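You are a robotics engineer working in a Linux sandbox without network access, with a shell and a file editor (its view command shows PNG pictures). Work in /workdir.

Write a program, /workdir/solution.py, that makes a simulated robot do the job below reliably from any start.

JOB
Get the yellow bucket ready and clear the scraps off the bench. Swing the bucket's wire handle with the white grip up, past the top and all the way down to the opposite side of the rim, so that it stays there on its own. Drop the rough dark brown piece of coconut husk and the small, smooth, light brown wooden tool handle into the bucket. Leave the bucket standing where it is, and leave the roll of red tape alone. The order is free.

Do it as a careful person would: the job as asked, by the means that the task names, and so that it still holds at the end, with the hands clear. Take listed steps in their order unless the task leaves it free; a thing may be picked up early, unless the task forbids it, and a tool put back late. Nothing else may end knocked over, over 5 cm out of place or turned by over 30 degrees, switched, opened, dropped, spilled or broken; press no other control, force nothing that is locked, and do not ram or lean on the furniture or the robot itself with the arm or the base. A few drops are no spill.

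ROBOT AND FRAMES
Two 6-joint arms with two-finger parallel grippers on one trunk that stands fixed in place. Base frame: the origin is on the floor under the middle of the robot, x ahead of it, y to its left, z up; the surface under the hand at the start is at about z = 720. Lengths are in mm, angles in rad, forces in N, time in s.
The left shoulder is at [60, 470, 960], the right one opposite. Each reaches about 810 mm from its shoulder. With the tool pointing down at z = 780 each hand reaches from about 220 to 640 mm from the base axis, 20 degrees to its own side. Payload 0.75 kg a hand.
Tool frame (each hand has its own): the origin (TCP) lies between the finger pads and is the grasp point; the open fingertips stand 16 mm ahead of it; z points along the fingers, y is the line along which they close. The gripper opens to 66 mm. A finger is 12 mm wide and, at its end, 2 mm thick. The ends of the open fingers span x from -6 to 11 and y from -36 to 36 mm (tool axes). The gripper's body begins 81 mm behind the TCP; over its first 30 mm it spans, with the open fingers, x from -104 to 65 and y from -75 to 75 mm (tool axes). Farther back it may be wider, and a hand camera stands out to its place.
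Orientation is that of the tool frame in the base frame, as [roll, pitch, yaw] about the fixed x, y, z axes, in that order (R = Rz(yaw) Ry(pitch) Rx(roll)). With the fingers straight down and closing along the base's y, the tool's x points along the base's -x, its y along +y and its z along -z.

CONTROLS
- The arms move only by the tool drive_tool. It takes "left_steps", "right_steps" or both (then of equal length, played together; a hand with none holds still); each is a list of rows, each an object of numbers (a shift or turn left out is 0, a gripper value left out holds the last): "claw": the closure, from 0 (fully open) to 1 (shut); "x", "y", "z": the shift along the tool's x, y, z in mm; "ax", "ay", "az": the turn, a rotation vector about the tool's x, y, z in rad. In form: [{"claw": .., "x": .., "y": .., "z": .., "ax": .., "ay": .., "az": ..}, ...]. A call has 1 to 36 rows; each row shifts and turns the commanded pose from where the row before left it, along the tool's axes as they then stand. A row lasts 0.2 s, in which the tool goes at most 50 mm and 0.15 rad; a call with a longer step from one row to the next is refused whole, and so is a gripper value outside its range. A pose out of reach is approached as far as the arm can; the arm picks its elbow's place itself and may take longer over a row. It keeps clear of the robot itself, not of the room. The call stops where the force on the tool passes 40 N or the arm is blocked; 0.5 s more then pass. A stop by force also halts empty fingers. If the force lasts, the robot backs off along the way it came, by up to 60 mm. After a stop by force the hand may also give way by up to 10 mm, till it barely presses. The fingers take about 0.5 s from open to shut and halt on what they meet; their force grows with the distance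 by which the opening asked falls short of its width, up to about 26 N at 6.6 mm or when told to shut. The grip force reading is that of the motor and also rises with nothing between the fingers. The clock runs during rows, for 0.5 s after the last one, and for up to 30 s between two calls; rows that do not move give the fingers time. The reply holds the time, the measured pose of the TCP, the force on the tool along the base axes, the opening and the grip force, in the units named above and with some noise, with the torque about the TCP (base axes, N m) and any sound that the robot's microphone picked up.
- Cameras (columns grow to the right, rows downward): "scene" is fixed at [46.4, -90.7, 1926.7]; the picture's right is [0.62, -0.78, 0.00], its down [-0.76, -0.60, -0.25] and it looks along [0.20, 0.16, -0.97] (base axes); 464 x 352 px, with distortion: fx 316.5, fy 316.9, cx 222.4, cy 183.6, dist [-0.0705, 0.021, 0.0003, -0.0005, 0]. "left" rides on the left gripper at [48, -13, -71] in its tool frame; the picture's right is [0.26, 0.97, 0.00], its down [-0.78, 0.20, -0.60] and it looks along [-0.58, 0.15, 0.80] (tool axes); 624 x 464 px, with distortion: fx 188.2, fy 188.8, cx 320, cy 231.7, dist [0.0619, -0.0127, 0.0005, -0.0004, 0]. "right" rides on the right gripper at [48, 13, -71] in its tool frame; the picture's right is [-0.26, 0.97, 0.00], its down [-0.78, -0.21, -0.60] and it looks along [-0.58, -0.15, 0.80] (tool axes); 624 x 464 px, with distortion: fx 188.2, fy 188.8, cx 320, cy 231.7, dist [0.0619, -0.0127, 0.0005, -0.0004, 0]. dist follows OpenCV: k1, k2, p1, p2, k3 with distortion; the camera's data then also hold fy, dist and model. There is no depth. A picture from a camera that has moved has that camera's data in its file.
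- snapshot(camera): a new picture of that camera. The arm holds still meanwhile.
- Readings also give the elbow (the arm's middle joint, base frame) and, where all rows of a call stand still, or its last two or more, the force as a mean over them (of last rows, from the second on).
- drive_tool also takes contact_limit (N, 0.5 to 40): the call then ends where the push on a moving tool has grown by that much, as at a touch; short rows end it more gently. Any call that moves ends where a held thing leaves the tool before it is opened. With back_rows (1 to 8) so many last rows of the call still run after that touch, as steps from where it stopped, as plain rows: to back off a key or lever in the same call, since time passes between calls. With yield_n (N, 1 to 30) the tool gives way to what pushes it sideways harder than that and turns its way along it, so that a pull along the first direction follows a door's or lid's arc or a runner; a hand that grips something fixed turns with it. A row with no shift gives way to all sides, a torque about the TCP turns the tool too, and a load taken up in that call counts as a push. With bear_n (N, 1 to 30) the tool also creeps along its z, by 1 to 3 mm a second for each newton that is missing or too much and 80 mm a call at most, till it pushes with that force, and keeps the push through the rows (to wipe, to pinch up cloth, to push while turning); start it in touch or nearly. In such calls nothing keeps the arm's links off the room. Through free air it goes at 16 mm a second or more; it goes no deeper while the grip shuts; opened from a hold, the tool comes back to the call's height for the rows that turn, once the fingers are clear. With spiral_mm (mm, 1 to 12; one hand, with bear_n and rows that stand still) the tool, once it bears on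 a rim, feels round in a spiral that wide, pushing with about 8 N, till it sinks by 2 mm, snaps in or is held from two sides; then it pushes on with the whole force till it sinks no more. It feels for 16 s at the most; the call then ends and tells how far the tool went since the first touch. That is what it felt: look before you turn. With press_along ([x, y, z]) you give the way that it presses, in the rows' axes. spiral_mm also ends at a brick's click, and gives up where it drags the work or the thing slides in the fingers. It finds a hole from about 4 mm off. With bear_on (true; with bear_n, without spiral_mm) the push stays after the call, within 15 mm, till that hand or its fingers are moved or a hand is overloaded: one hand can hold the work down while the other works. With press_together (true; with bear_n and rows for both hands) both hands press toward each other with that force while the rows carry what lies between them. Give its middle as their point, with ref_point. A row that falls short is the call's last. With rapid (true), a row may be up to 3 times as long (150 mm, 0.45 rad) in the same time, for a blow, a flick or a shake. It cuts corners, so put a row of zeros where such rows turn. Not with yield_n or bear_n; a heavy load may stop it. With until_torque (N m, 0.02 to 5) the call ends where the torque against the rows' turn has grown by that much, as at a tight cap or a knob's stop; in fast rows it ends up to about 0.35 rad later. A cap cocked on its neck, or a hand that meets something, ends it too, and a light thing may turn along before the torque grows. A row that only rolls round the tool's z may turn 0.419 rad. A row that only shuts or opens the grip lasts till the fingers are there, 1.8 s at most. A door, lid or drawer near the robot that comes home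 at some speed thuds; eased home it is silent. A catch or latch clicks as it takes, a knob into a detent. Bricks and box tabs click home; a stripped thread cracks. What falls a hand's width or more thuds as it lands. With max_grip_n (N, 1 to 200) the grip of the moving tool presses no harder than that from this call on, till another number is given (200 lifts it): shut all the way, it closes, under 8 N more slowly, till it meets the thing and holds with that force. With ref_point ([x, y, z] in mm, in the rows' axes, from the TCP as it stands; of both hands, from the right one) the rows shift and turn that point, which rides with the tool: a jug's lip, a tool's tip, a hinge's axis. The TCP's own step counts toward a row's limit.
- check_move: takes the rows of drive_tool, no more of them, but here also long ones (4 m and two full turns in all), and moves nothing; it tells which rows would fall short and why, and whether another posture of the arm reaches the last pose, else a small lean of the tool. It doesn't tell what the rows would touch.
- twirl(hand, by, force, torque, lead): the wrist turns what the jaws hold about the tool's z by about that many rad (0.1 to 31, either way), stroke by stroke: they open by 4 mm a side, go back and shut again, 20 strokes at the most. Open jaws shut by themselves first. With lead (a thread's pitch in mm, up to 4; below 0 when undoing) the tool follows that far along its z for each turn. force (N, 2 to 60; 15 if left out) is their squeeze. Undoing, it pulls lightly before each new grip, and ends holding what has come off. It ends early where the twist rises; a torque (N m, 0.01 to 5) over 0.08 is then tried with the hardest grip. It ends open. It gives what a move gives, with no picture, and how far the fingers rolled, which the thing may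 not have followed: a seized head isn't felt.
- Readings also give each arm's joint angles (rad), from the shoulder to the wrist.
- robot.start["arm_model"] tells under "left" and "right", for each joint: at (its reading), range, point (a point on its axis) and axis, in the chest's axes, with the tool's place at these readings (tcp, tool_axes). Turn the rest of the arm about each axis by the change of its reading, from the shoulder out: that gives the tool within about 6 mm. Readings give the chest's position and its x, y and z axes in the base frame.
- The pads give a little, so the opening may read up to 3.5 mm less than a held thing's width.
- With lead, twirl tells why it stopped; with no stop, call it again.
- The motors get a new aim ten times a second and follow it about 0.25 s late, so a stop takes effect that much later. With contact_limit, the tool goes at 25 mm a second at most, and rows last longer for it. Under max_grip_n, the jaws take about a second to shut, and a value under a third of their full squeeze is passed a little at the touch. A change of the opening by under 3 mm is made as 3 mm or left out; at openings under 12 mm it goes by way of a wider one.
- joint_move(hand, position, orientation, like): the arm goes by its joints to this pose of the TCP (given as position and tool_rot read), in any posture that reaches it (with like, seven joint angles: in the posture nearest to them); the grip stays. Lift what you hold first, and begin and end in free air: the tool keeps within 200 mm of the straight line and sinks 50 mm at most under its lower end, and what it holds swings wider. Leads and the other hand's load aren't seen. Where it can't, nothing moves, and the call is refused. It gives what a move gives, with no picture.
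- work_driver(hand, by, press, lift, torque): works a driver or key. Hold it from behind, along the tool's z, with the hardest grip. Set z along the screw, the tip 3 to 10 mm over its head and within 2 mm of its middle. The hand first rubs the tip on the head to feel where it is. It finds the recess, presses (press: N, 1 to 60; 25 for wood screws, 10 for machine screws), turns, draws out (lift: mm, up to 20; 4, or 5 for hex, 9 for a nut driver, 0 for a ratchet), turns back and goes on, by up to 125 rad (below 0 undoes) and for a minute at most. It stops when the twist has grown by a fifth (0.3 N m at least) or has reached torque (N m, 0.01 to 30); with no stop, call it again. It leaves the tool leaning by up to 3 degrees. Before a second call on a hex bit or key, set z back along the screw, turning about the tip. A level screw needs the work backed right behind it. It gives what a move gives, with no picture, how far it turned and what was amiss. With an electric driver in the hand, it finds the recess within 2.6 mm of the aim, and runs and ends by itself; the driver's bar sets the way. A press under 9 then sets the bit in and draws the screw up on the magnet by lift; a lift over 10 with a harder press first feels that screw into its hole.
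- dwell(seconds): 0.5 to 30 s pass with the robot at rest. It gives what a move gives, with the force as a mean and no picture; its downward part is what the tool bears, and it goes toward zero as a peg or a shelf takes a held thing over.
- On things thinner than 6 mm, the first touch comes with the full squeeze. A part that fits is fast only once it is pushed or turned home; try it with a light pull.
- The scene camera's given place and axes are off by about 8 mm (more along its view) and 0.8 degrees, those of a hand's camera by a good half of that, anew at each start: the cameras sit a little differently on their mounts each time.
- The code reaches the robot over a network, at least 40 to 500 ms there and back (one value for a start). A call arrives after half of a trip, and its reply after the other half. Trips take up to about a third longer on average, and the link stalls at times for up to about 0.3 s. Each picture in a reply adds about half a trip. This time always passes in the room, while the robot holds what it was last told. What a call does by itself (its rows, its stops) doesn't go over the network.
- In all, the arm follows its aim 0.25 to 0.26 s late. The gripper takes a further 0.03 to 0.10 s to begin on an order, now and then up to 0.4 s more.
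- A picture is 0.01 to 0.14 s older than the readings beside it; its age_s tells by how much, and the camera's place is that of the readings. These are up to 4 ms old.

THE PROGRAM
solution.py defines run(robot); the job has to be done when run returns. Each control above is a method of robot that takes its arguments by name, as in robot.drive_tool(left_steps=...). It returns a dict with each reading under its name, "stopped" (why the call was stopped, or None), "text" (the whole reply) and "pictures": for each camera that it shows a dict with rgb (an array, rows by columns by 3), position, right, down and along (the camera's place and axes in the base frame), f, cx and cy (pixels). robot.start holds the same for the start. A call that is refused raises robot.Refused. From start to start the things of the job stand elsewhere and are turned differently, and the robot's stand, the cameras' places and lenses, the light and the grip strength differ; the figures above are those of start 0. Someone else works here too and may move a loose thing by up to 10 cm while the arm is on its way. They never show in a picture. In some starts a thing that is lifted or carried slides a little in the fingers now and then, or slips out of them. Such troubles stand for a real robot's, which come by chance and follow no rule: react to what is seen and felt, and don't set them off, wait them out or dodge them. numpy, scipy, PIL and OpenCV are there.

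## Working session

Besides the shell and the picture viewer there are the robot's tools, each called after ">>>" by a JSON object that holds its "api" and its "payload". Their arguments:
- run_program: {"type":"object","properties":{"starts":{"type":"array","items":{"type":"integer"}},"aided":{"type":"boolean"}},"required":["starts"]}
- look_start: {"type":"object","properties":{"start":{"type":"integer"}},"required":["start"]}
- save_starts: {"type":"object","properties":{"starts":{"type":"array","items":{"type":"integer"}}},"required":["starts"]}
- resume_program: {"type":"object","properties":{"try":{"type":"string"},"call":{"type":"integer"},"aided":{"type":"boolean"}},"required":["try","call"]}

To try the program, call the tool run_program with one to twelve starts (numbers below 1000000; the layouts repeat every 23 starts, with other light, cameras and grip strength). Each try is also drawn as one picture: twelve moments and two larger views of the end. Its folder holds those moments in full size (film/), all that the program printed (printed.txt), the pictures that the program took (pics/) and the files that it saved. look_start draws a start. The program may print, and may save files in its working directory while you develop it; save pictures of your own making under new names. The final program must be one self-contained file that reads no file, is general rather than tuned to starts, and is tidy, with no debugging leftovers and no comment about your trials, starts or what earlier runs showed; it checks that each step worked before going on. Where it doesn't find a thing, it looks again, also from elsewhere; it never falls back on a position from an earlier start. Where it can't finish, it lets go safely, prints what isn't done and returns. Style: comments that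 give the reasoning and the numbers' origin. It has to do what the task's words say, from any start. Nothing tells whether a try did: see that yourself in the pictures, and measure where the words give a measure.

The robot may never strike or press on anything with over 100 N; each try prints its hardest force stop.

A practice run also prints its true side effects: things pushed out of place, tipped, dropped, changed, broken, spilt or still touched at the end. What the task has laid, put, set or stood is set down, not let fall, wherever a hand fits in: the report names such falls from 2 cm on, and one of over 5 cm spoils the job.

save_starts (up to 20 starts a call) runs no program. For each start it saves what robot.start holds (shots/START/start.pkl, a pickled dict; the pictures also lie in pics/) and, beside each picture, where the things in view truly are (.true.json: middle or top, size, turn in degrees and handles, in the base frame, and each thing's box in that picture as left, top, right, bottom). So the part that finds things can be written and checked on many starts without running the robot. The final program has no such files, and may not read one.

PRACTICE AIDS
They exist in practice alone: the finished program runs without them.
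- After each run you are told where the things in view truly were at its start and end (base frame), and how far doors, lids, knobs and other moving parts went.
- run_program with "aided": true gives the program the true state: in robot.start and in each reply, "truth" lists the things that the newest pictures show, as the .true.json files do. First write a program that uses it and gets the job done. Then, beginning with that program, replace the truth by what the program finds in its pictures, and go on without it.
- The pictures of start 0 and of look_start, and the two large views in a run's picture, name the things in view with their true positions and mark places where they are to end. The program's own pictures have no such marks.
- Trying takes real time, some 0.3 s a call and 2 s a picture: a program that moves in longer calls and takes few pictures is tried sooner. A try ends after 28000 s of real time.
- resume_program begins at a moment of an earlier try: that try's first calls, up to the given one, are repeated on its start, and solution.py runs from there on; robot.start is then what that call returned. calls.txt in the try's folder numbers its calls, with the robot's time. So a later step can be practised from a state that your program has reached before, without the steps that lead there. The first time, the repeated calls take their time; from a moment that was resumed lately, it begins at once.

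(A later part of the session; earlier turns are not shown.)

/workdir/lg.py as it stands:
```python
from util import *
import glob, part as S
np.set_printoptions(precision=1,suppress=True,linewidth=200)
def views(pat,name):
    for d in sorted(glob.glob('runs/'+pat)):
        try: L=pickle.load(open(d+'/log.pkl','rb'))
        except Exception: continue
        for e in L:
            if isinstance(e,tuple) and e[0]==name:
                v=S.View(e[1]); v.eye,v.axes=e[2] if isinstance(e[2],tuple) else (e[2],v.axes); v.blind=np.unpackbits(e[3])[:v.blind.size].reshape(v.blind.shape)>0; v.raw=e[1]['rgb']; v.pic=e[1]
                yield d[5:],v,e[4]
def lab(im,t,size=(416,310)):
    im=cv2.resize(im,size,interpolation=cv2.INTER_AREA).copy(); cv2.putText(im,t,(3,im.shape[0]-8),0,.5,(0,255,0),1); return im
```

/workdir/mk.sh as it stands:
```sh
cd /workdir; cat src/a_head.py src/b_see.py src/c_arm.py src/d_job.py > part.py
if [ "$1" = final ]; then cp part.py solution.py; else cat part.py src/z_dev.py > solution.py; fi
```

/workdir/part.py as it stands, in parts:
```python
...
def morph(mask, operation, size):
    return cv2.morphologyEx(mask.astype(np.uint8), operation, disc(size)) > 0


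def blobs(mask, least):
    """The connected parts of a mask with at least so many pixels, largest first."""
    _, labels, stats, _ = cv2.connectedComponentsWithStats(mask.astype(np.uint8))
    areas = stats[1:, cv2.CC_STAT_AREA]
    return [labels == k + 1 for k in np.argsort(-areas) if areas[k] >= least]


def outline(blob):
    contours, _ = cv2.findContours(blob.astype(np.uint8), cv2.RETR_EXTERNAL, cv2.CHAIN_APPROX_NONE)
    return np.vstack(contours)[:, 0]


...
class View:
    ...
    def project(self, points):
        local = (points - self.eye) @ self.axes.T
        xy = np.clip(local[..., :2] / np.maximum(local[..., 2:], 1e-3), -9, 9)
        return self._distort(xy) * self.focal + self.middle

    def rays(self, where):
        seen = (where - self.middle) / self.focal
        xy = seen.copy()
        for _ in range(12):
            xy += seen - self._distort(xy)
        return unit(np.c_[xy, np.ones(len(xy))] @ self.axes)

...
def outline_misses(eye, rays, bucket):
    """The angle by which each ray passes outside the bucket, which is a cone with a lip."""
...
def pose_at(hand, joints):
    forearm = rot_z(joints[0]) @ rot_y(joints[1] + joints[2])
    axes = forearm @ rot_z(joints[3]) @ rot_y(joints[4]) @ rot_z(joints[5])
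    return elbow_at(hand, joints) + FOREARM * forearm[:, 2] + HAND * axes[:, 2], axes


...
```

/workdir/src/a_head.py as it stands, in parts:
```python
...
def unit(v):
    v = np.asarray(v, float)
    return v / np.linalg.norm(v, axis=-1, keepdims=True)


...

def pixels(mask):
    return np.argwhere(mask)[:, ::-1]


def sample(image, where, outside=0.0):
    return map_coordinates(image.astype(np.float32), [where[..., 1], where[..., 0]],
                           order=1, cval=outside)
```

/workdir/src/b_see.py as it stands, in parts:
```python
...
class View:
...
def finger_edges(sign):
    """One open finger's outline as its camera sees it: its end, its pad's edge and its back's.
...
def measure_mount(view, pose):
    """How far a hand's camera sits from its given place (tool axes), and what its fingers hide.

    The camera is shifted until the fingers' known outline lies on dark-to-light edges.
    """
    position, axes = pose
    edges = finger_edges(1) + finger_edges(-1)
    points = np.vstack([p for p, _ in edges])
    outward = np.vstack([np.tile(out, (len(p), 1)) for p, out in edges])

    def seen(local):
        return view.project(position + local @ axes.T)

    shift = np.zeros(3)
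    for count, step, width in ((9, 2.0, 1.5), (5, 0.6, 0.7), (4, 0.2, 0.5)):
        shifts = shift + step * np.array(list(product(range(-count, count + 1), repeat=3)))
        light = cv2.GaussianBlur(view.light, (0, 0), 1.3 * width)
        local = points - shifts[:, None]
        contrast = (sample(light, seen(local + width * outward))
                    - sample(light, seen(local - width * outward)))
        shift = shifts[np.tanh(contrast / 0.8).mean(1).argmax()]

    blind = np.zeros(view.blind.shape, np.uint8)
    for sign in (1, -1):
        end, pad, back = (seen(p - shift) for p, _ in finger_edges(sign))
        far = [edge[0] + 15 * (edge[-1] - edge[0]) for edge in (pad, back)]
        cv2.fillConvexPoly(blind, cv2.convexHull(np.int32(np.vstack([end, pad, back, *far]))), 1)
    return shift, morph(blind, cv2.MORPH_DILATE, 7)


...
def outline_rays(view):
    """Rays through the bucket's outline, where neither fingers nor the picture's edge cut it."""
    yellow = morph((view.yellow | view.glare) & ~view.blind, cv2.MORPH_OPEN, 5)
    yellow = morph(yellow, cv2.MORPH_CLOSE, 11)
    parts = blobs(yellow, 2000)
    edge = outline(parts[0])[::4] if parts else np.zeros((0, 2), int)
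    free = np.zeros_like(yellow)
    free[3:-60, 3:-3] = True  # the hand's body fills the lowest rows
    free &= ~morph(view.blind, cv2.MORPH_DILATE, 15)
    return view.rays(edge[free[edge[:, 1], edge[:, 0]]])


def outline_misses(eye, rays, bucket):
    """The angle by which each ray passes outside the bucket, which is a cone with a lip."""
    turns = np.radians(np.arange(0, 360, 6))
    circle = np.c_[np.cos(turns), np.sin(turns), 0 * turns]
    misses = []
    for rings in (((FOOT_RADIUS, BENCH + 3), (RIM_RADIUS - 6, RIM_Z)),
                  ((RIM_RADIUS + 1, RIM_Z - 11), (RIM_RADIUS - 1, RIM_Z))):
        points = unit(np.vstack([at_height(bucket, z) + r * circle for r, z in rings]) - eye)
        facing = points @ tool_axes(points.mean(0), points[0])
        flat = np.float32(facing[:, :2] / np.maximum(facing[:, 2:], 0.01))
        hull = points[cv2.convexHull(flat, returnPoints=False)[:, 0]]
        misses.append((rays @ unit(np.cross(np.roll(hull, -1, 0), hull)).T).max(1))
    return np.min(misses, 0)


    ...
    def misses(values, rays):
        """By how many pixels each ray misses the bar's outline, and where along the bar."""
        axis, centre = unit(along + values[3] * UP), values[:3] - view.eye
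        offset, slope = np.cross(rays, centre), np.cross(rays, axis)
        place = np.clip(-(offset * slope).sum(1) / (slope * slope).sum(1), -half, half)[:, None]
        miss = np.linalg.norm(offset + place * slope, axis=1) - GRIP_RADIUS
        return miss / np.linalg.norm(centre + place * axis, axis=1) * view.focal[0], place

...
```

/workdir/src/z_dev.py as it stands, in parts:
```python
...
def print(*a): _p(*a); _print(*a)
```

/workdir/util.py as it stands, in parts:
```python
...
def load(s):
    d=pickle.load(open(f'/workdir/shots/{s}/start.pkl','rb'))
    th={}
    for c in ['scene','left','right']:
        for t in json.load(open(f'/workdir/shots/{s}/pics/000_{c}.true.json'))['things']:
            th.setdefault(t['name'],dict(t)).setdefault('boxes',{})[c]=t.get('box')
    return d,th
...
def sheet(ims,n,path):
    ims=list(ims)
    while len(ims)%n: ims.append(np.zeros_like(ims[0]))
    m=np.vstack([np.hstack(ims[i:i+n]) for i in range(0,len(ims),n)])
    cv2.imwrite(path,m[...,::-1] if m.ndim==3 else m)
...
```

```bash
cd /workdir && cat src/d_job.py
```

```text
# ---------------------------------------------------------------- planning

class Swing:
    """The poses of a hand whose jaws lie round the grip. Angles here are in degrees."""

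    def __init__(self, hand, bucket, ahead):
        self.hand, self.ahead = hand, ahead
        self.hinge = at_height(bucket, HINGE_Z)
        self.across = -SIDE[hand] * np.cross(UP, ahead)  # along the hinge, away from the arm

    def outward(self, angle):
        return -np.cos(np.radians(angle)) * self.ahead + np.sin(np.radians(angle)) * UP

    def grip(self, angle):
        return self.hinge + BAIL_RADIUS * self.outward(angle)

    def pose(self, angle, tilt, depth, lead=0.0, skew=0.0, aside=-18.0):
        """The pose for the handle at this angle, with the fingers pointing down by tilt.

        Their ends reach past the grip's axis by depth, and their middle runs ahead of it by lead.
        They cross the grip aside from its middle, since a rib of the bucket stands behind that.
        """
        onward = self.outward(tilt + 90)
        pointing = np.tan(np.radians(skew)) * self.across - self.outward(tilt)
        axes = tool_axes(pointing, SIDE[self.hand] * onward)
        ends = self.grip(angle) + aside * self.across + depth * pointing + lead * onward
        return ends - axes @ TIP, axes

    def way_over(self):
        """The poses from 50 degrees to as far down the other side as the jaws can bear the grip.

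        For reach the wrist leans back, and toward its shoulder by no more than keeps the camera
        off the wire. Past the top the grip rests on the front finger; once that pushes nearly
        toward the hinge, it would wedge.
        """
        leans = sorted(product(range(37), range(41)), key=lambda p: p[0]**2 + 3 * p[1]**2)
        way = []
        for angle in range(50, 155, 8):
            tilt = np.interp(angle, [42, 90, 120, 150], [28, 66, 85, 92])
            depth = np.interp(angle, [110, 135], [24, 17])  # less as the rim comes near
            lead = np.interp(angle, [80, 110], [PLAY, -PLAY])
            poses = (self.pose(angle, tilt - less, depth, lead, skew)
                     for skew, less in leans if angle - tilt + less <= 68)
            pose = next((pose for pose in poses if reachable(self.hand, pose)), None)
            if pose is None and angle < 115:
                raise Setback("the arm can't take the handle past the top")
            if pose is None:
                break
            way.append(pose)
        return way


def pose_beside(hand, bucket, ahead):
    """Where a hand sees the whole bucket, with the lug on its own side square on."""
    across = -SIDE[hand] * np.cross(UP, ahead)
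    return (at_height(bucket - 320 * across, RIM_Z + 80),
            tool_axes(across - 0.6 * UP, SIDE[hand] * ahead))


def pose_above(hand, bucket):
    """Where a hand sees the bucket's rim and floor, as upright as its reach allows."""
    away = unit(at_height(bucket - shoulder(hand), 0))
    poses = [(at_height(bucket - 30 * away, RIM_Z + 110),
              tool_axes(lean * away - UP, -SIDE[hand] * away)) for lean in np.arange(0.3, 1.5, 0.1)]
    return next((pose for pose in poses if reachable(hand, pose)), poses[-1])


@dataclass
class Grasp:
    hand: str
    pose: tuple
    opening: float

    def backed(self, by):
        return self.pose[0] - by * self.pose[1][:, 2], self.pose[1]


def plan_grasp(room, scrap, like=None):
    """The most upright grasp across a scrap that leaves room; with like, one close to that one."""
    _, width, height = scrap.size
    best, best_cost = None, np.inf
    hands = [like.hand] if like else SIDE
    for roll, pitch, opening, hand, sign in product(
            (0, 10, -10, 20, -20, 30, -30, 40, -40), (0, 12, -12, 24, -24, 36, -36, 48, -48),
            (OPEN, min(OPEN, width + 22)), hands, (1, -1)):
        closing = sign * np.cross(UP, scrap.along)
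        axes = (rotation(np.radians(roll) * scrap.along) @ rotation(np.radians(pitch) * closing)
                @ tool_axes(-UP, closing))
        # The lower finger ends just over the bench, or 40 mm under the top of a tall scrap.
        level = BENCH + max(2, height - 40) + opening / 2 * abs(axes[2, 1])
        ends = scrap.centre + axes[:, 2] * (level - scrap.centre[2]) / axes[2, 2]
        grasp = Grasp(hand, (ends - axes @ TIP, axes), opening)
        # Costs are weighed against millimetres of room. A roll lifts one finger, so it costs most.
        cost = 0.1 * abs(pitch) + roll**2 / 40 + 0.2 * (OPEN - opening)
        cost += 0.02 * np.linalg.norm(ends - shoulder(hand))
        cost += (35 * np.linalg.norm(turn_between(like.pose[1], axes)) if like
                 else np.linalg.norm(turn_between(DOWN, axes)))
        way = [grasp.backed(by) for by in (0, *HOVER)]
        if cost >= best_cost or not all(reachable(hand, pose) for pose in way):
            continue
        balls = hand_balls(hand, opening)
        gap = min(room.clearance(hand, grasp.pose, balls[6:]),
                  *(room.clearance(hand, pose, balls, bench=False) for pose in way))
        cost += max(0, 35 - gap)**2 / 25
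        if gap > 3 and cost < best_cost:
            best, best_cost = grasp, cost
    if best is None:
        raise Setback("no hand has room to take it")
    return best


def plan_drop(room, arm):
    """Poses from over the bucket to as deep inside it as the loaded hand fits.

    High up, the hand has to lean toward its shoulder to reach; it straightens as it sinks.
    """
    balls = hand_balls(arm.hand, OPEN, arm.load)
    away = unit(at_height(room.bucket - shoulder(arm.hand), 0))

    def way_in(twist):
        way, last = [], (30, 20)
        for z in RIM_Z + np.array([100, 40, -20, -70, -110, -150]):
            options = []
            for lean, short in product(range(0, 51, 10), range(-40, 41, 20)):
                axes = rotation(np.radians(lean) * np.cross(away, UP)) @ rot_z(twist) @ DOWN
                pose = at_height(room.bucket, z) - short * away, axes
                gap = room.clearance(arm.hand, pose, balls) if reachable(arm.hand, pose) else 0
                if gap > 22:  # twice what the hand may be off
                    change = np.hypot(2 * (lean - last[0]), short - last[1])
                    options.append((change / 6 - min(gap, 40), (lean, short), pose))
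            if not options:
                break
            _, last, pose = min(options, key=lambda option: option[0])
            way.append(pose)
        return way

    ways = [way for way in map(way_in, np.radians(range(0, 360, 40))) if len(way) >= 3]
    if not ways:
        raise Setback("the hand doesn't reach into the bucket")
    return min(ways, key=lambda w: np.linalg.norm(turn_between(arm.pose[1], w[0][1])) - len(w))


# ---------------------------------------------------------------- the job

class Job:
    def __init__(self, robot):
        self.robot = robot
        self.room = Room()
        self.arms = {hand: Arm(robot, hand, self.room) for hand in SIDE}
        self.scene_shift = np.zeros(3)  # brings the scene camera into line with the hands
        self.ahead = None  # the way that the handle has to swing
        self.grasp = None  # where a hand has last gone down for a scrap
        self.empty_places = []  # where a close look found no scrap

    def withdraw(self):
        """Park both arms. A scrap that is still in a hand is first set down where it was taken."""
        if self.grasp is not None:
            arm, over = self.arms[self.grasp.hand], self.grasp.backed(HOVER[1])
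            if arm.holds():
                with suppress(Setback):  # a touch ends the way down
                    arm.travel(over)
                    arm.straight(self.grasp.backed(HOVER[0]), step=10)
                    arm.straight(self.grasp.backed(3), step=4, contact_limit=TOUCH)
            arm.release()
            if arm.distance_to(self.grasp.pose) < HOVER[0]:
                arm.straight(over, step=15)
            self.grasp = None
        for arm in self.arms.values():
            arm.release()
            arm.park()

    def overview(self):
        """A scene picture with both arms out of the way; it updates the bucket and the tape."""
        self.withdraw()
        view = View(self.robot.snapshot(camera="scene")["pictures"]["scene"])
        view.eye += self.scene_shift
        bucket = find_bucket(view)
        if bucket is None:
            raise Setback("the bucket is not in sight")
        self.room.bucket = bucket
        self.note_tape(view)
        return view

    def note_tape(self, view):
        tape = find_tape(view)
        if tape is not None:
            self.room.tape = tape

    def nearer_arm(self):
        return self.arms["left" if self.room.bucket[1] > 0 else "right"]

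    def calibrate(self):
        """Look at the bucket in postures like those of the job, and fit the joints' offsets."""
        self.overview()
        bucket, sightings = self.room.bucket, []
        for hand, arm in self.arms.items():
            side = SIDE[hand]
            low = at_height(bucket + [-60, 340 * side, 0], BENCH + 180)
            for pose in ((low + 50 * UP, CAMERA_DOWN),
                         (low, tool_axes([0, -0.6 * side, -1], np.array([side, 0, 0]))),
                         pose_beside(hand, bucket, np.array([1, 0, 0])), pose_above(hand, bucket)):
                view = arm.look_from(pose)
                position, axes = arm.pose
                sightings.append((hand, arm.joints, (view.eye - position) @ axes,
                                  outline_rays(view) @ axes))
                if self.room.tape is None:
                    self.note_tape(view)
            arm.park()
        self.overview()
        if np.linalg.norm(self.room.bucket - bucket) > 6:
            raise Setback("the bucket was moved meanwhile")
        offsets, self.room.bucket = fit_offsets(sightings, bucket)
        self.scene_shift += self.room.bucket - bucket
        for hand, arm in self.arms.items():
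            arm.offsets = offsets[hand]

    # The handle

    def swing_handle(self):
        view = self.overview()
        arm, bucket = self.nearer_arm(), self.room.bucket
        if self.ahead is not None and self.handle_is_over(arm):
            return
        ahead = find_swing_direction(view, bucket)
        if ahead is None:  # the rim may hide the grip from the scene camera
            near = at_height(bucket - [200, 0, 0], RIM_Z + 120), rot_y(-0.45) @ DOWN
            ahead = find_swing_direction(arm.look_from(near), bucket)
        if ahead is None:
            raise Setback("the grip is not in sight")
        self.ahead = ahead
        swing = Swing(arm.hand, bucket, ahead)
        self.aim_at_grip(arm, swing)
        way = swing.way_over()
        try:
            self.hook(arm, swing)
            for pose in way:  # no corrections: a step back would push the bucket
                arm.straight(pose, step=8)
        finally:
            arm.fingers(OPEN)
            position, axes = arm.pose
            arm.straight((position - 50 * axes[:, 2] - 30 * axes[2, 2] * UP, axes), step=15)
        if not self.handle_is_over(arm):
            raise Setback("the handle doesn't lie on the far side")

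    def aim_at_grip(self, arm, swing):
        """Look at the grip from near and nearer, and move the hinge to where that puts it."""
        for distance, asides in ((100, (15, -20, 45)), (55, (10, -5, 25))):
            for aside in np.add(asides, arm.mount_shift[0]):  # both ends have to be in the picture
                pose = swing.pose(REST, HOOK_TILT, -distance, lead=13, aside=aside)
                grip = find_grip(arm.look_from(pose), swing.grip(REST), swing.across)
                if grip is not None:
                    break
            else:
                raise Setback("the hand's camera doesn't find the grip")
            swing.hinge = swing.hinge + grip - swing.grip(REST)

    @staticmethod
    def hook(arm, swing):
        """Lift the grip on the lower finger's end, then close the jaws loosely round it.

        The grip lies right at the bucket's lip, so the finger can go deep only over the rim.
        """
        bearing = OPEN / 2 - GRIP_RADIUS
        arm.settle(swing.pose(REST, HOOK_TILT, -25, lead=bearing - 10))
        arm.settle(swing.pose(REST, HOOK_TILT, 5, lead=bearing - 8), step=6)
        for angle, depth in ((5, 5), (15, 1), (24, 4), (34, 11), (42, 20)):
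            arm.settle(swing.pose(angle, max(HOOK_TILT, angle - 14), depth, lead=bearing), step=6)
        arm.fingers(0, force=4)
        if not GRIP_RADIUS < arm.gap < 3 * GRIP_RADIUS:
            raise Setback("the grip is not between the fingers")
        arm.fingers(2 * (GRIP_RADIUS + PLAY))

    def handle_is_over(self, arm):
        view = arm.look_from(pose_beside(arm.hand, self.room.bucket, self.ahead))
        return sees_wire_down(view, self.room.bucket, self.ahead)

    # The scraps

    def clear(self, kind):
        scrap, sure = self.search(kind)
        if not sure and any(self.lies_inside(arm, kind) for arm in self.arms.values()):
            return  # it slipped out over the bucket, or the first look inside missed it
        if scrap is None:
            raise Setback("it is not in sight")
        scrap, self.grasp = self.aim_at_scrap(kind, scrap)
        arm = self.arms[self.grasp.hand]
        self.take(arm, scrap, self.grasp)
        self.drop(arm, plan_drop(self.room, arm))
        if not self.lies_inside(arm, kind):
            raise Setback("it is not seen in the bucket")
        if any(s.whole and s.misfit < SURE for s in find_scraps(self.overview(), kind)):
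            raise Setback("it still shows on the bench")

    def bench_views(self):
        """The scene picture, then views from both hands that see round and under the bucket."""
        yield self.overview()
        for x, y, z, lean in ((-20, 270, 1080, 0.0), (-90, 250, 1040, -0.2), (20, 240, 1040, 0.45),
                              (-90, 440, 1080, 0.0)):
            for hand in ("right", "left"):
                pose = (at_height(self.room.bucket + [x, y * SIDE[hand], 0], z),
                        tool_axes([lean, -0.2 * SIDE[hand], -1], DOWN[:, 1]))
                if reachable(hand, pose):
                    view = self.arms[hand].look_from(pose)
                    self.arms[hand].park()
                    self.note_tape(view)
                    yield view

    def search(self, kind):
        """The first sure sight of a scrap, or else the likeliest or None; and whether it is sure."""
        def doubt(scrap):
            visits = sum(np.linalg.norm(scrap.centre - place) < 30 for place in self.empty_places)
            return scrap.misfit + visits

        best = []
        for view in self.bench_views():
            best = sorted(best + find_scraps(view, kind), key=doubt)[:1]
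            if best and doubt(best[0]) < SURE:
                return best[0], True
        return (best[0] if best else None), False

    def aim_at_scrap(self, kind, scrap):
        """Close in on a scrap, with a new look at each stop, since someone may move it."""
        grasp, height = plan_grasp(self.room, scrap), HOVER[1]
        arm = self.arms[grasp.hand]
        for _ in range(8):
            view = arm.look_from(grasp.backed(height))
            self.note_tape(view)
            near = [s for s in find_scraps(view, kind)
                    if np.linalg.norm(s.centre - scrap.centre) < 150]
            if not near:
                self.empty_places.append(scrap.centre)
                raise Setback("it is not where it was seen")
            scrap = near[0]
            grasp = plan_grasp(self.room, scrap, like=grasp)
            aimed = (arm.distance_to(grasp.backed(height)) < height / 3
                     and np.linalg.norm(turn_between(grasp.pose[1], arm.pose[1])) < 0.25)
            if aimed and height == HOVER[0]:
                return scrap, grasp
            height = HOVER[0] if aimed else HOVER[1]
        raise Setback("the views of it don't agree")

    @staticmethod
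    def take(arm, scrap, grasp):
        length, width, height = scrap.size
        position, axes = grasp.pose
        arm.settle(grasp.backed(HOVER[0] - 4), within=4)
        # The joints' friction reads as a force, so a touch can be told only once the hand sinks.
        arm.straight(grasp.backed(HOVER[0] - 12), step=4, opening=grasp.opening)
        arm.straight(grasp.backed(13), step=4, contact_limit=TOUCH)
        # In a rolled hand the lower finger rises as it closes; the hand follows it down.
        opening = min(grasp.opening, width + 12)
        arm.fingers(opening)
        arm.feel_forward(16 + (grasp.opening - opening) / 2 * abs(axes[2, 1] / axes[2, 2]))
        arm.fingers(0)
        arm.load = [(*(scrap.centre + s * scrap.along - position) @ axes, max(width, height) / 2)
                    for s in np.linspace(-0.35, 0.35, 3) * length]
        if not arm.holds():
            raise Setback("the fingers missed it")
        arm.straight(grasp.backed(HOVER[1]), step=15)
        if not arm.holds():
            raise Setback("it slipped out")

    @staticmethod
    def drop(arm, way):
        arm.travel(way[0])
        arm.settle(way[0], within=8)
        passed = way[:1]
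        try:
            for pose in way[1:]:
                arm.straight(pose, step=20)
                passed.append(pose)
                if not arm.holds():
                    raise Setback("it slipped out")
        finally:
            arm.release()
            for pose in reversed(passed[:len(way) - 1]):
                arm.straight(pose, step=20)

    def lies_inside(self, arm, kind):
        view = arm.look_from(pose_above(arm.hand, self.room.bucket))
        arm.park()
        return sees_inside(view, self.room.bucket, kind)


def attempt(what, tries, step, *arguments):
    """Repeat a step until it works. Each try begins with a new look, so it meets what changed."""
    for _ in range(tries):
        try:
            step(*arguments)
            return True
        except Setback as setback:
            print(f"Setback in {what}: {setback}")
    return False


def run(robot):
    job = Job(robot)
    # The handle goes first, so that it lies on the far side, out of the way of the loaded hands.
    # The short scrap goes in before the long one, so that each shows in the bucket by its length.
    steps = [("swinging the handle over", 4, job.swing_handle)]
    steps += [(f"dropping the {kind} into the bucket", 8, job.clear, kind) for kind in (WOOD, HUSK)]
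    calibrated = attempt("measuring the arms against the bucket", 3, job.calibrate)
    undone = [step[0] for step in steps if not (calibrated and attempt(*step))]
    if not attempt("withdrawing the hands", 3, job.withdraw):
        undone.append("withdrawing the hands")
    print("Not done: " + "; ".join(undone) if undone else "All done.")
```

```bash
cd /workdir && cat t18.py; cat src/z_dev.py; cat util.py; cat t9.py; ls runs
```

```text
import sys
from lg import *
from part import *
TH={s:np.array(load(s)[1]['bucket']['centre']) for s in range(23)}
E=[];Q=[]
for d in sorted(glob.glob('runs/'+sys.argv[1])):
    run=d[5:]; L=pickle.load(open(f'runs/{run}/log.pkl','rb')); fit=[e for e in L if e[0]=='fit'][0]; sg=[]
    for (h,q,e,r),(_,view,_) in zip(fit[1][0],views(run,'outline_rays')): sg.append((h,q,e,outline_rays(view)@pose_at(h,q)[1]))
    off,b=fit_offsets(sg,fit[1][1])
    res=[(abs(outline_misses(p+R@e,r@R.T,b))*188>3).mean() if len(r) else 0 for h,q,e,r in sg for p,R in [pose_at(h,q+off[h])]]
    _,v,args=list(views(run,'find_grip'))[-1]; h='left' if fit[2][1][1]>0 else 'right'
    g=find_grip(v,*args)
    # carry the grip over to the new offsets
    sw=Swing(h,fit[2][1],np.array([1.,0,0])); qq=joints_for(h,sw.pose(REST,12,-55,lead=13,aside=10)); p,R=pose_at(h,qq); p2,R2=pose_at(h,qq-fit[2][0][h]+off[h]); g=p2+R2@R.T@(g-p)
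    E.append(np.r_[(b-TH[int(run.split('start')[1])%23])[:2],(g-b)]); Q.append(res)
E=np.array(E); Q=np.array(Q)
print('mean',E.mean(0),'sd',E.std(0),'max',abs(E-E.mean(0)).max(0)); print('outliers %',100*Q.mean(0),100*Q.max(0))


# ---- dev tail
import pickle as _pk, sys as _sys, time as _time
np.set_printoptions(precision=1, suppress=True, linewidth=200)
_run = run
_LOG = []
_F = open('dev.txt', 'w'); _print = print
def _p(*a): _print(*a, file=_F, flush=True)
def _who():
    f = _sys._getframe(2); out = []
    while f and f.f_code.co_name != 'run':
        if f.f_code.co_name not in ('_drive', 'move', 'straight', '<lambda>', 'w'): out.append(f.f_code.co_name)
        f = f.f_back
    return '<'.join(list(dict.fromkeys(out))[:2])
class _Spy:
    def __init__(s, r): s.r = r; s.start = r.start; s.Refused = r.Refused; s.n = 0; s.aided = 'truth' in r.start
    def drive_tool(s, **k):
        r = s.r.drive_tool(**k); s.n += 1
        h = 'left' if 'left_steps' in k else 'right'
        loc = _sys._getframe(2).f_locals; goal = loc['poses'][-1] if 'poses' in loc else loc['self'].pose
        p, R = pose_at(h, loc['self'].offsets + joints_for(h, (np.array(r[h + '_position']), Rotation.from_euler('xyz', r[h + '_tool_rot']).as_matrix())))
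        _p(f"  #{s.n} t{r['t']:.0f} {h[0]} {_who()} n{len(k[h+'_steps'])}", p, 'err', p - goal[0], round(np.degrees(np.linalg.norm(turn_between(R, goal[1]))), 1), 'F', r[h + '_ft_force'], 'gap', r[h + '_finger_gap'], (r['stopped'] or '')[:70], [l for l in r['text'].split('\n') if 'sound' in l.lower() or 'heard' in l.lower()] or '')
        return r
    def snapshot(s, **k):
        r = s.r.snapshot(**k); s.n += 1
        _p(f"  #{s.n} snap {k['camera']}", [(t['name'][-8:], t.get('now'), t['centre']) for t in r.get('truth', []) if 'bucket' in t['name']] or '')
        return r
    def __getattr__(s, n):
        s.n += 1
        return getattr(s.r, n)
def _wrap(name):
    f = globals()[name]
    def w(*a, **k):
        t0 = _time.process_time(); out = f(*a, **k)
        show = out[0] if name == 'measure_mount' else out
        if name == 'plan_grasp': show = (out.hand, out.pose[0], (out.pose[1][:, 2] * 10), (out.pose[1][:, 1] * 10), out.opening)
        if name == 'plan_drop': show = (len(out), out[-1][0])
        if name == 'outline_rays': show = len(out)
        if name == 'find_scraps': show = [(x.centre, round(np.degrees(np.arctan2(x.along[1], x.along[0]))), x.size[1], round(x.misfit, 1), x.whole) for x in out]
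        if name == 'fit_offsets':
            show = ([np.degrees(x) for x in out[0].values()], out[1], [round(188 * np.median(abs(outline_misses(p + R @ e, r @ R.T, out[1]))), 1) for h, q, e, r in a[0] if len(r) for p, R in [pose_at(h, q + out[0][h])]]); _LOG.append(['fit', a, out])
        _p(' >', name, ' '.join(str(show).replace('array', '').replace('np.float64', '').split()), f'{_time.process_time()-t0:.1f}s')
        if isinstance(a[0], View): _LOG.append((name, a[0].pic, (a[0].eye.copy(), a[0].axes.copy()), np.packbits(a[0].blind), [x for x in a[1:] if not isinstance(x, Scrap)]))
        return out
    globals()[name] = w
for _n in [n for n in list(globals()) if n.startswith(('find_', 'plan_', 'measure_', 'sees_', 'fit_', 'outline_rays'))]: _wrap(_n)
_init = View.__init__
def _i(s, p): _init(s, p); s.pic = p
View.__init__ = _i
def run(robot):
    try: _run(_Spy(robot))
    finally: _pk.dump(_LOG, open('log.pkl', 'wb'))
_settle = Arm.settle
def settle(s, *a, **k):
    _settle(s, *a, **k)
    if s.robot.aided and _sys._getframe(1).f_code.co_name in ('swing_handle','hook'): s.robot.snapshot(camera=s.hand)
Arm.settle = settle
_straight = Arm.straight
def straight(s, *a, **k):
    _straight(s, *a, **k)
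    if s.robot.aided and _sys._getframe(1).f_code.co_name in ('swing_handle',): s.robot.snapshot(camera=s.hand)
Arm.straight = straight
def print(*a): _p(*a); _print(*a)
import pickle,json,numpy as np,cv2
def load(s):
    d=pickle.load(open(f'/workdir/shots/{s}/start.pkl','rb'))
    th={}
    for c in ['scene','left','right']:
        for t in json.load(open(f'/workdir/shots/{s}/pics/000_{c}.true.json'))['things']:
            th.setdefault(t['name'],dict(t)).setdefault('boxes',{})[c]=t.get('box')
    return d,th
def crop(im,box,m=12,size=460):
    l,t,r,b=box; c=((l+r)/2,(t+b)/2); h=max(r-l,b-t)/2+m; s=size/2/h
    M=np.array([[s,0,size/2-s*c[0]],[0,s,size/2-s*c[1]]])
    return cv2.warpAffine(im,M,(size,size),flags=cv2.INTER_CUBIC)
def sheet(ims,n,path):
    ims=list(ims)
    while len(ims)%n: ims.append(np.zeros_like(ims[0]))
    m=np.vstack([np.hstack(ims[i:i+n]) for i in range(0,len(ims),n)])
    cv2.imwrite(path,m[...,::-1] if m.ndim==3 else m)
def proj(p,P,pos=None,C=None):
    C=np.array([p['right'],p['down'],p['along']]) if C is None else C
    X=(np.asarray(P,float)-(p['position'] if pos is None else pos))@C.T
    x=X[...,0]/X[...,2];y=X[...,1]/X[...,2];r=x*x+y*y;k1,k2,p1,p2,k3=p['dist'];g=1+k1*r+k2*r*r
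    return np.stack([p['cx']+p['f']*(x*g+2*p1*x*y+p2*(r+2*x*x)),p['cy']+p['fy']*(y*g+p1*(r+2*y*y)+2*p2*x*y)],-1)
def top(p,c,z,half,res):
    a=np.arange(half,-half,-res);X,Y=np.meshgrid(a,a,indexing='ij')
    uv=proj(p,np.stack([X+c[0],Y+c[1],0*X+z],-1)).astype(np.float32)
    return cv2.remap(p['rgb'],uv[...,0],uv[...,1],cv2.INTER_CUBIC)
def rays(p,uv,C=None):
    C=np.array([p['right'],p['down'],p['along']]) if C is None else C
    K=np.array([[p['f'],0,p['cx']],[0,p['fy'],p['cy']],[0,0,1]])
    n=cv2.undistortPointsIter(np.asarray(uv,float).reshape(-1,1,2),K,np.asarray(p['dist'],float),None,None,(3,30,1e-4))[:,0]
    d=np.c_[n,np.ones(len(n))]@C
    return d/np.linalg.norm(d,axis=1,keepdims=True)
import sys
from lg import *
from part import *
ims=[]
def one(run,view,bucket,kind):
    cells = np.stack(np.meshgrid(*[np.arange(-130, 131, 2.0)] * 2, [0]), -1)[:, :, 0]
    where = view.project(at_height(bucket, BENCH + 20) + cells).astype(np.float32)
    im=cv2.remap(view.raw,where[...,0],where[...,1],cv2.INTER_LINEAR)
    c=sample(view.rgb[..., 1] - view.rgb[..., 2], where); r=(1-c/np.maximum(cv2.morphologyEx(c, cv2.MORPH_CLOSE, disc(45)),1))*.3/.76
    l=morph(r>.15,cv2.MORPH_OPEN,7)*1.
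    g=lambda a,lo,hi: np.dstack([np.uint8(np.clip((a-lo)/(hi-lo),0,1)*255)]*3)
    ims.append(np.hstack([lab(im,f'{run[9:]} {kind[:1]} {int(sees_inside(view,bucket,WOOD))}{int(sees_inside(view,bucket,HUSK))}',(131,131)),g(r,0,.3),g(l,0,1)]))
B={}
for run,view,args in views(sys.argv[1],'sees_inside'):
    one(run,view,*args); B[run]=args[0]
if len(sys.argv)>3:
  for i,(run,view,args) in enumerate(views(sys.argv[1],'outline_rays')):
    if i%4==3: one(run,view,B[run],'empty')
sheet(ims[int(sys.argv[2]):][:27],3,'pics/z.png')
003_start6
004_start1
005_start1
006_start1
007_start1
008_start0
008_start13
008_start14
008_start15
008_start2
008_start20
008_start21
008_start3
008_start4
008_start5
008_start6
008_start7
009_start10
009_start8
009_start9
010_start15
010_start9
011_start13
011_start15
011_start6
012_start13
012_start6
013_start11
013_start12
013_start15
013_start2
013_start21
013_start6
014_start23
014_start24
014_start25
014_start26
014_start27
014_start28
014_start29
014_start30
014_start31
014_start32
014_start33
014_start34
015_start35
015_start36
015_start37
015_start38
015_start39
015_start40
015_start41
015_start42
015_start43
015_start44
015_start45
016_start1000
016_start1001
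016_start1002
016_start1003
016_start1004
016_start1005
016_start1006
016_start1007
016_start1008
016_start1009
016_start1010
016_start67
```

```bash
cd /workdir && cat lg.py; cat > t19.py <<'E'
import sys
from lg import *
from part import *
import part
def old(view):
    yellow = morph((view.yellow) & ~view.blind, cv2.MORPH_OPEN, 5)
    yellow = morph(yellow, cv2.MORPH_CLOSE, 11)
    parts = blobs(yellow, 2000)
    edge = outline(parts[0])[::4] if parts else np.zeros((0, 2), int)
    free = np.zeros_like(yellow)
    free[3:-60, 3:-3] = True
    free &= ~morph(view.blind, cv2.MORPH_DILATE, 15)
    return view.rays(edge[free[edge[:, 1], edge[:, 0]]])
R=[]
for d in sorted(glob.glob('runs/'+sys.argv[1])):
    run=d[5:]; L=pickle.load(open(f'runs/{run}/log.pkl','rb')); fit=[e for e in L if e[0]=='fit'][0]
    off,b=fit[2]
    for i,((h,q,e,r),(_,view,_)) in enumerate(zip(fit[1][0],views(run,'outline_rays'))):
        p,A=pose_at(h,q+off[h]); o=[]
        for f in (old,outline_rays):
            rr=f(view); m=abs(outline_misses(p+A@e,(rr@pose_at(h,q)[1])@A.T,b))*188 if len(rr) else np.zeros(0)
            o.append(((m>3).mean() if len(m) else 0,rr,m))
        R.append((run,i,view,o))
ims=[]
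for k in (0,1):
    print([round(100*max(r[3][k][0] for r in R if r[1]==i)) for i in range(8)])
    for run,i,view,o in sorted(R,key=lambda r:-r[3][k][0])[:3]:
        im=view.raw.copy()
        for uv,m in zip(view.project(view.eye+o[k][1]*100),o[k][2]): cv2.circle(im,tuple(int(x) for x in uv),2,(255,0,0) if m>3 else (0,0,255),-1)
        ims.append(lab(im,f'{run} {i} {k} {o[k][0]:.2f}',(468,348)))
sheet(ims,3,'pics/z.png')
E
python t19.py '01[4-6]*'
```

```text
from util import *
import glob, part as S
np.set_printoptions(precision=1,suppress=True,linewidth=200)
def views(pat,name):
    for d in sorted(glob.glob('runs/'+pat)):
        try: L=pickle.load(open(d+'/log.pkl','rb'))
        except Exception: continue
        for e in L:
            if isinstance(e,tuple) and e[0]==name:
                v=S.View(e[1]); v.eye,v.axes=e[2] if isinstance(e[2],tuple) else (e[2],v.axes); v.blind=np.unpackbits(e[3])[:v.blind.size].reshape(v.blind.shape)>0; v.raw=e[1]['rgb']; v.pic=e[1]
                yield d[5:],v,e[4]
def lab(im,t,size=(416,310)):
    im=cv2.resize(im,size,interpolation=cv2.INTER_AREA).copy(); cv2.putText(im,t,(3,im.shape[0]-8),0,.5,(0,255,0),1); return im
[38, 6, 14, 55, 32, 25, 37, 56]
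[38, 37, 9, 47, 100, 25, 57, 48]
```

View /workdir/pics/z.png

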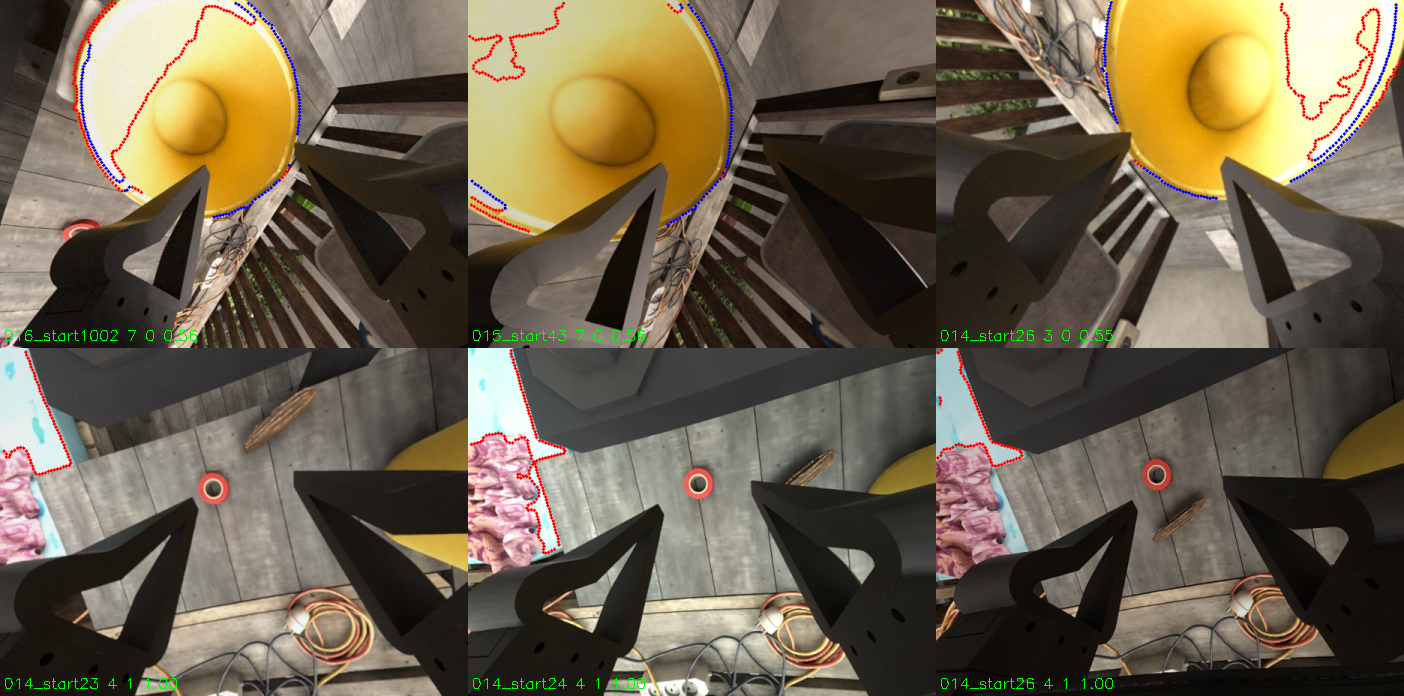

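```bash
cd /workdir && python - <<'E'
s=open('src/b_see.py').read()
a='''    yellow = morph((view.yellow | view.glare) & ~view.blind, cv2.MORPH_OPEN, 5)
    yellow = morph(yellow, cv2.MORPH_CLOSE, 11)
    parts = blobs(yellow, 2000)
    edge = outline(parts[0])[::4] if parts else np.zeros((0, 2), int)
    free = np.zeros_like(yellow)
'''
b='''    body = morph((view.yellow | view.glare) & ~view.blind, cv2.MORPH_OPEN, 5)
    parts = [part for part in blobs(morph(body, cv2.MORPH_CLOSE, 11), 2000)
             if (view.yellowness[part] > 0.35).mean() > 0.25]  # not all that glares is the bucket
    edge = outline(parts[0])[::4] if parts else np.zeros((0, 2), int)
    free = np.zeros_like(body)
'''
assert a in s
open('src/b_see.py','w').write(s.replace(a,b))
E
sh mk.sh; python t19.py '01[4-6]*'; python t18.py '01[4-6]*'
```

```text
[38, 6, 14, 55, 32, 25, 37, 56]
[38, 37, 9, 47, 32, 25, 57, 48]
mean [   0.4   -1.  -141.3    0.8  -25.2] sd [4.  2.8 3.1 2.5 2. ] max [12.3  7.   8.6  5.7  4.3]
outliers % [ 9.6 18.2  1.5  8.3  4.8  4.2  3.   5.2] [37.7 36.2  8.7 41.1 31.9 22.1 56.7 26.9]
```

View /workdir/pics/z.png

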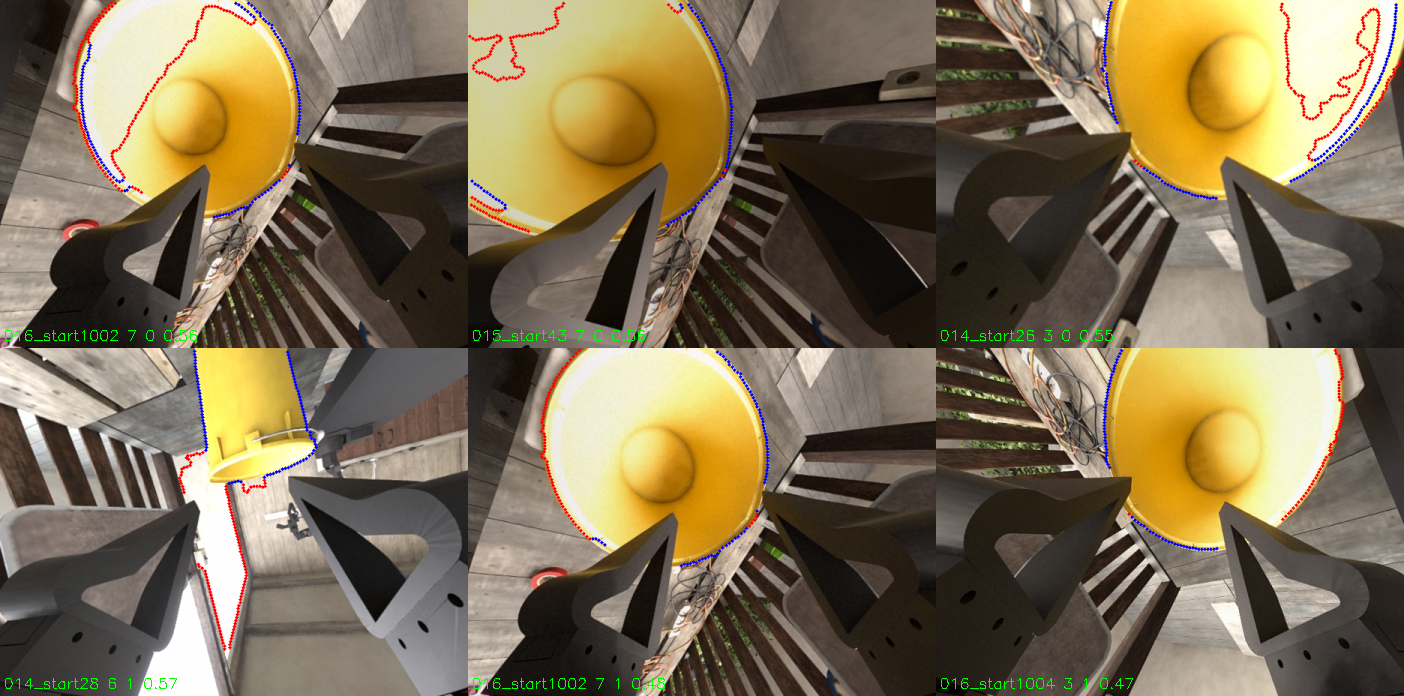

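```bash
cd /workdir && python - <<'E'
s=open('src/b_see.py').read()
a=s[s.index("    body = morph((view.yellow | view.glare)"):s.index("    free[3:-60, 3:-3]")]
b='''    yellow = morph(morph(view.yellow & ~view.blind, cv2.MORPH_OPEN, 5), cv2.MORPH_CLOSE, 11)
    parts = blobs(yellow, 2000)
    if not parts:
        return np.zeros((0, 3))
    body = parts[0] | (view.glare & hull(outline(parts[0]), yellow.shape))  # glare leaves holes
    edge = outline(morph(body, cv2.MORPH_CLOSE, 11))[::4]
    free = np.zeros_like(body)
'''
s=s.replace(a,b)
a=s[s.index("    blind = np.zeros(view.blind.shape, np.uint8)"):s.index("    return shift, morph(blind")]
b='''    blind = np.zeros_like(view.blind)
    for sign in (1, -1):
        end, pad, back = (seen(p - shift) for p, _ in finger_edges(sign))
        far = [edge[0] + 15 * (edge[-1] - edge[0]) for edge in (pad, back)]
        blind |= hull(np.vstack([end, pad, back, *far]), blind.shape)
'''
s=s.replace(a,b)
s=s.replace('''        hull = points[cv2.convexHull(flat, returnPoints=False)[:, 0]]
        misses.append((rays @ unit(np.cross(np.roll(hull, -1, 0), hull)).T).max(1))''','''        edge = points[cv2.convexHull(flat, returnPoints=False)[:, 0]]
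        misses.append((rays @ unit(np.cross(np.roll(edge, -1, 0), edge)).T).max(1))''')
open('src/b_see.py','w').write(s)
s=open('src/a_head.py').read()
a=s[s.index("def pixels(mask)"):s.index("def sample(")]
b='''def hull(points, shape):
    return cv2.fillConvexPoly(np.zeros(shape, np.uint8), cv2.convexHull(np.int32(points)), 1) > 0


'''
open('src/a_head.py','w').write(s.replace(a,b))
E
grep -n "pixels(" src/*.py; sh mk.sh; python t19.py '01[4-6]*'; python t18.py '01[4-6]*'
```

```text
[38, 6, 14, 55, 32, 25, 37, 56]
[38, 8, 10, 53, 32, 25, 29, 49]
mean [   1.4   -1.2 -141.6    0.9  -25.2] sd [3.9 2.9 3.2 2.3 2. ] max [11.   6.7  8.3  4.8  4.5]
outliers % [ 9.6  3.6  2.4 26.1  4.8  2.5  3.3  6. ] [37.7  7.6  9.8 53.4 31.9  4.4 26.1 49.3]
```

View /workdir/pics/z.png

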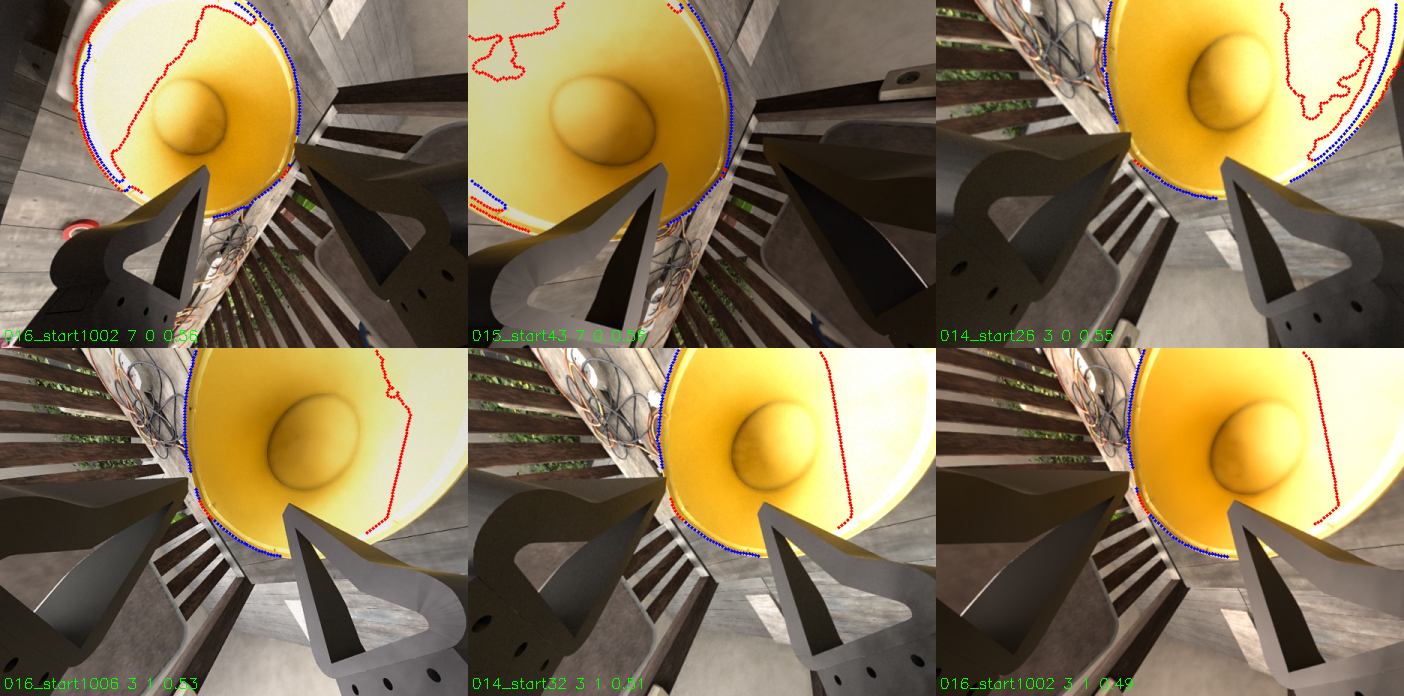

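```bash
cd /workdir && python - <<'E'
s=open('src/b_see.py').read()
a=s[s.index("    yellow = morph(morph(view.yellow & ~view.blind, cv2.MORPH_OPEN, 5), cv2.MORPH_CLOSE, 11)"):s.index("    return view.rays(edge[free")]
b='''    body = morph((view.yellow | view.glare) & ~view.blind, cv2.MORPH_OPEN, 5)
    parts = [part for part in blobs(morph(body, cv2.MORPH_CLOSE, 11), 2000)
             if (view.yellowness[part] > 0.35).mean() > 0.25]
    edge = outline(parts[0])[::4] if parts else np.zeros((0, 2), int)
    free = np.zeros_like(body)
    free[3:-60, 3:-3] = True  # the hand's body fills the lowest rows
    free &= ~morph(view.blind, cv2.MORPH_DILATE, 15)
    free &= morph(view.yellowness > 0.25, cv2.MORPH_DILATE, 7)  # not all that glares is the bucket
'''
s=s.replace(a,b)
a=s[s.index("    blind = np.zeros_like(view.blind)"):s.index("    return shift, morph(blind")]
b='''    blind = np.zeros(view.blind.shape, np.uint8)
    for sign in (1, -1):
        end, pad, back = (seen(p - shift) for p, _ in finger_edges(sign))
        far = [edge[0] + 15 * (edge[-1] - edge[0]) for edge in (pad, back)]
        cv2.fillConvexPoly(blind, cv2.convexHull(np.int32(np.vstack([end, pad, back, *far]))), 1)
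'''
s=s.replace(a,b)
open('src/b_see.py','w').write(s)
s=open('src/a_head.py').read()
a=s[s.index("def hull("):s.index("def sample(")]
open('src/a_head.py','w').write(s.replace(a,''))
E
sh mk.sh; python t19.py '01[4-6]*'; python t18.py '01[4-6]*'; python t9.py '016*' 0 e; python t1.py 2>&1 | tail -8
```

```text
[38, 6, 14, 55, 32, 25, 37, 56]
[38, 14, 5, 47, 32, 25, 25, 48]
mean [   0.6   -1.  -141.4    0.8  -25.2] sd [4.  2.8 3.1 2.5 2. ] max [12.3  7.   8.7  5.4  4.3]
outliers % [9.6 4.  0.9 3.8 4.8 3.3 1.4 3. ] [37.7 13.6  7.1 21.4 31.9  9.  20.3 11.3]
15 [-9.8 38.6] 1 T 0.5 0.7 | s:38mm,-0d,m1.2 l:40mm,-0d,m0.8 | s:38mm,2d,m1.0 r:35mm,-3d,m0.6
16 [-11.1  14.3] 1 T 0.5 1.3 | s:19mm,-2d,m1.0 l:12mm,0d,m0.8 | s:24mm,-1d,m1.4 r:15mm,-0d,m1.3p
17 [ 8.3 -2. ] 1 - 0.4 0.6 | s:10mm,-1d,m1.1 l:19mm,-2d,m1.1 | s:23mm,-3d,m3.0 r:16mm,-3d,m2.1
18 [ 3.1 -5.5] 0 T 0.7 8.3 | s:10mm,-1d,m1.1 l:10mm,1d,m0.9 | r:31mm,1d,m1.8
19 [7.9 5.5] 0 T 0.9 0.8 | s:10mm,-1d,m1.1 l:21mm,-2d,m0.8 | s:9mm,0d,m0.9 r:30mm,1d,m1.5
20 [-10.3 -13.4] -1 T 1.0 1.1 | s:7mm,-4d,m3.4 l:4mm,-3d,m1.0 | s:22mm,-2d,m0.8 r:80mm,1d,m1.6p
21 [12.1 -2.3] 1 - 0.6 0.9 | s:12mm,-1d,m1.1 l:29mm,-4d,m0.9 | r:15mm,-3d,m1.3p
22 [-3.1  9.3] 0 T 0.7 1.5 | s:14mm,-2d,m1.0 l:34mm,-1d,m1.2 | s:5mm,1d,m1.6 r:24mm,-1d,m1.3
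```

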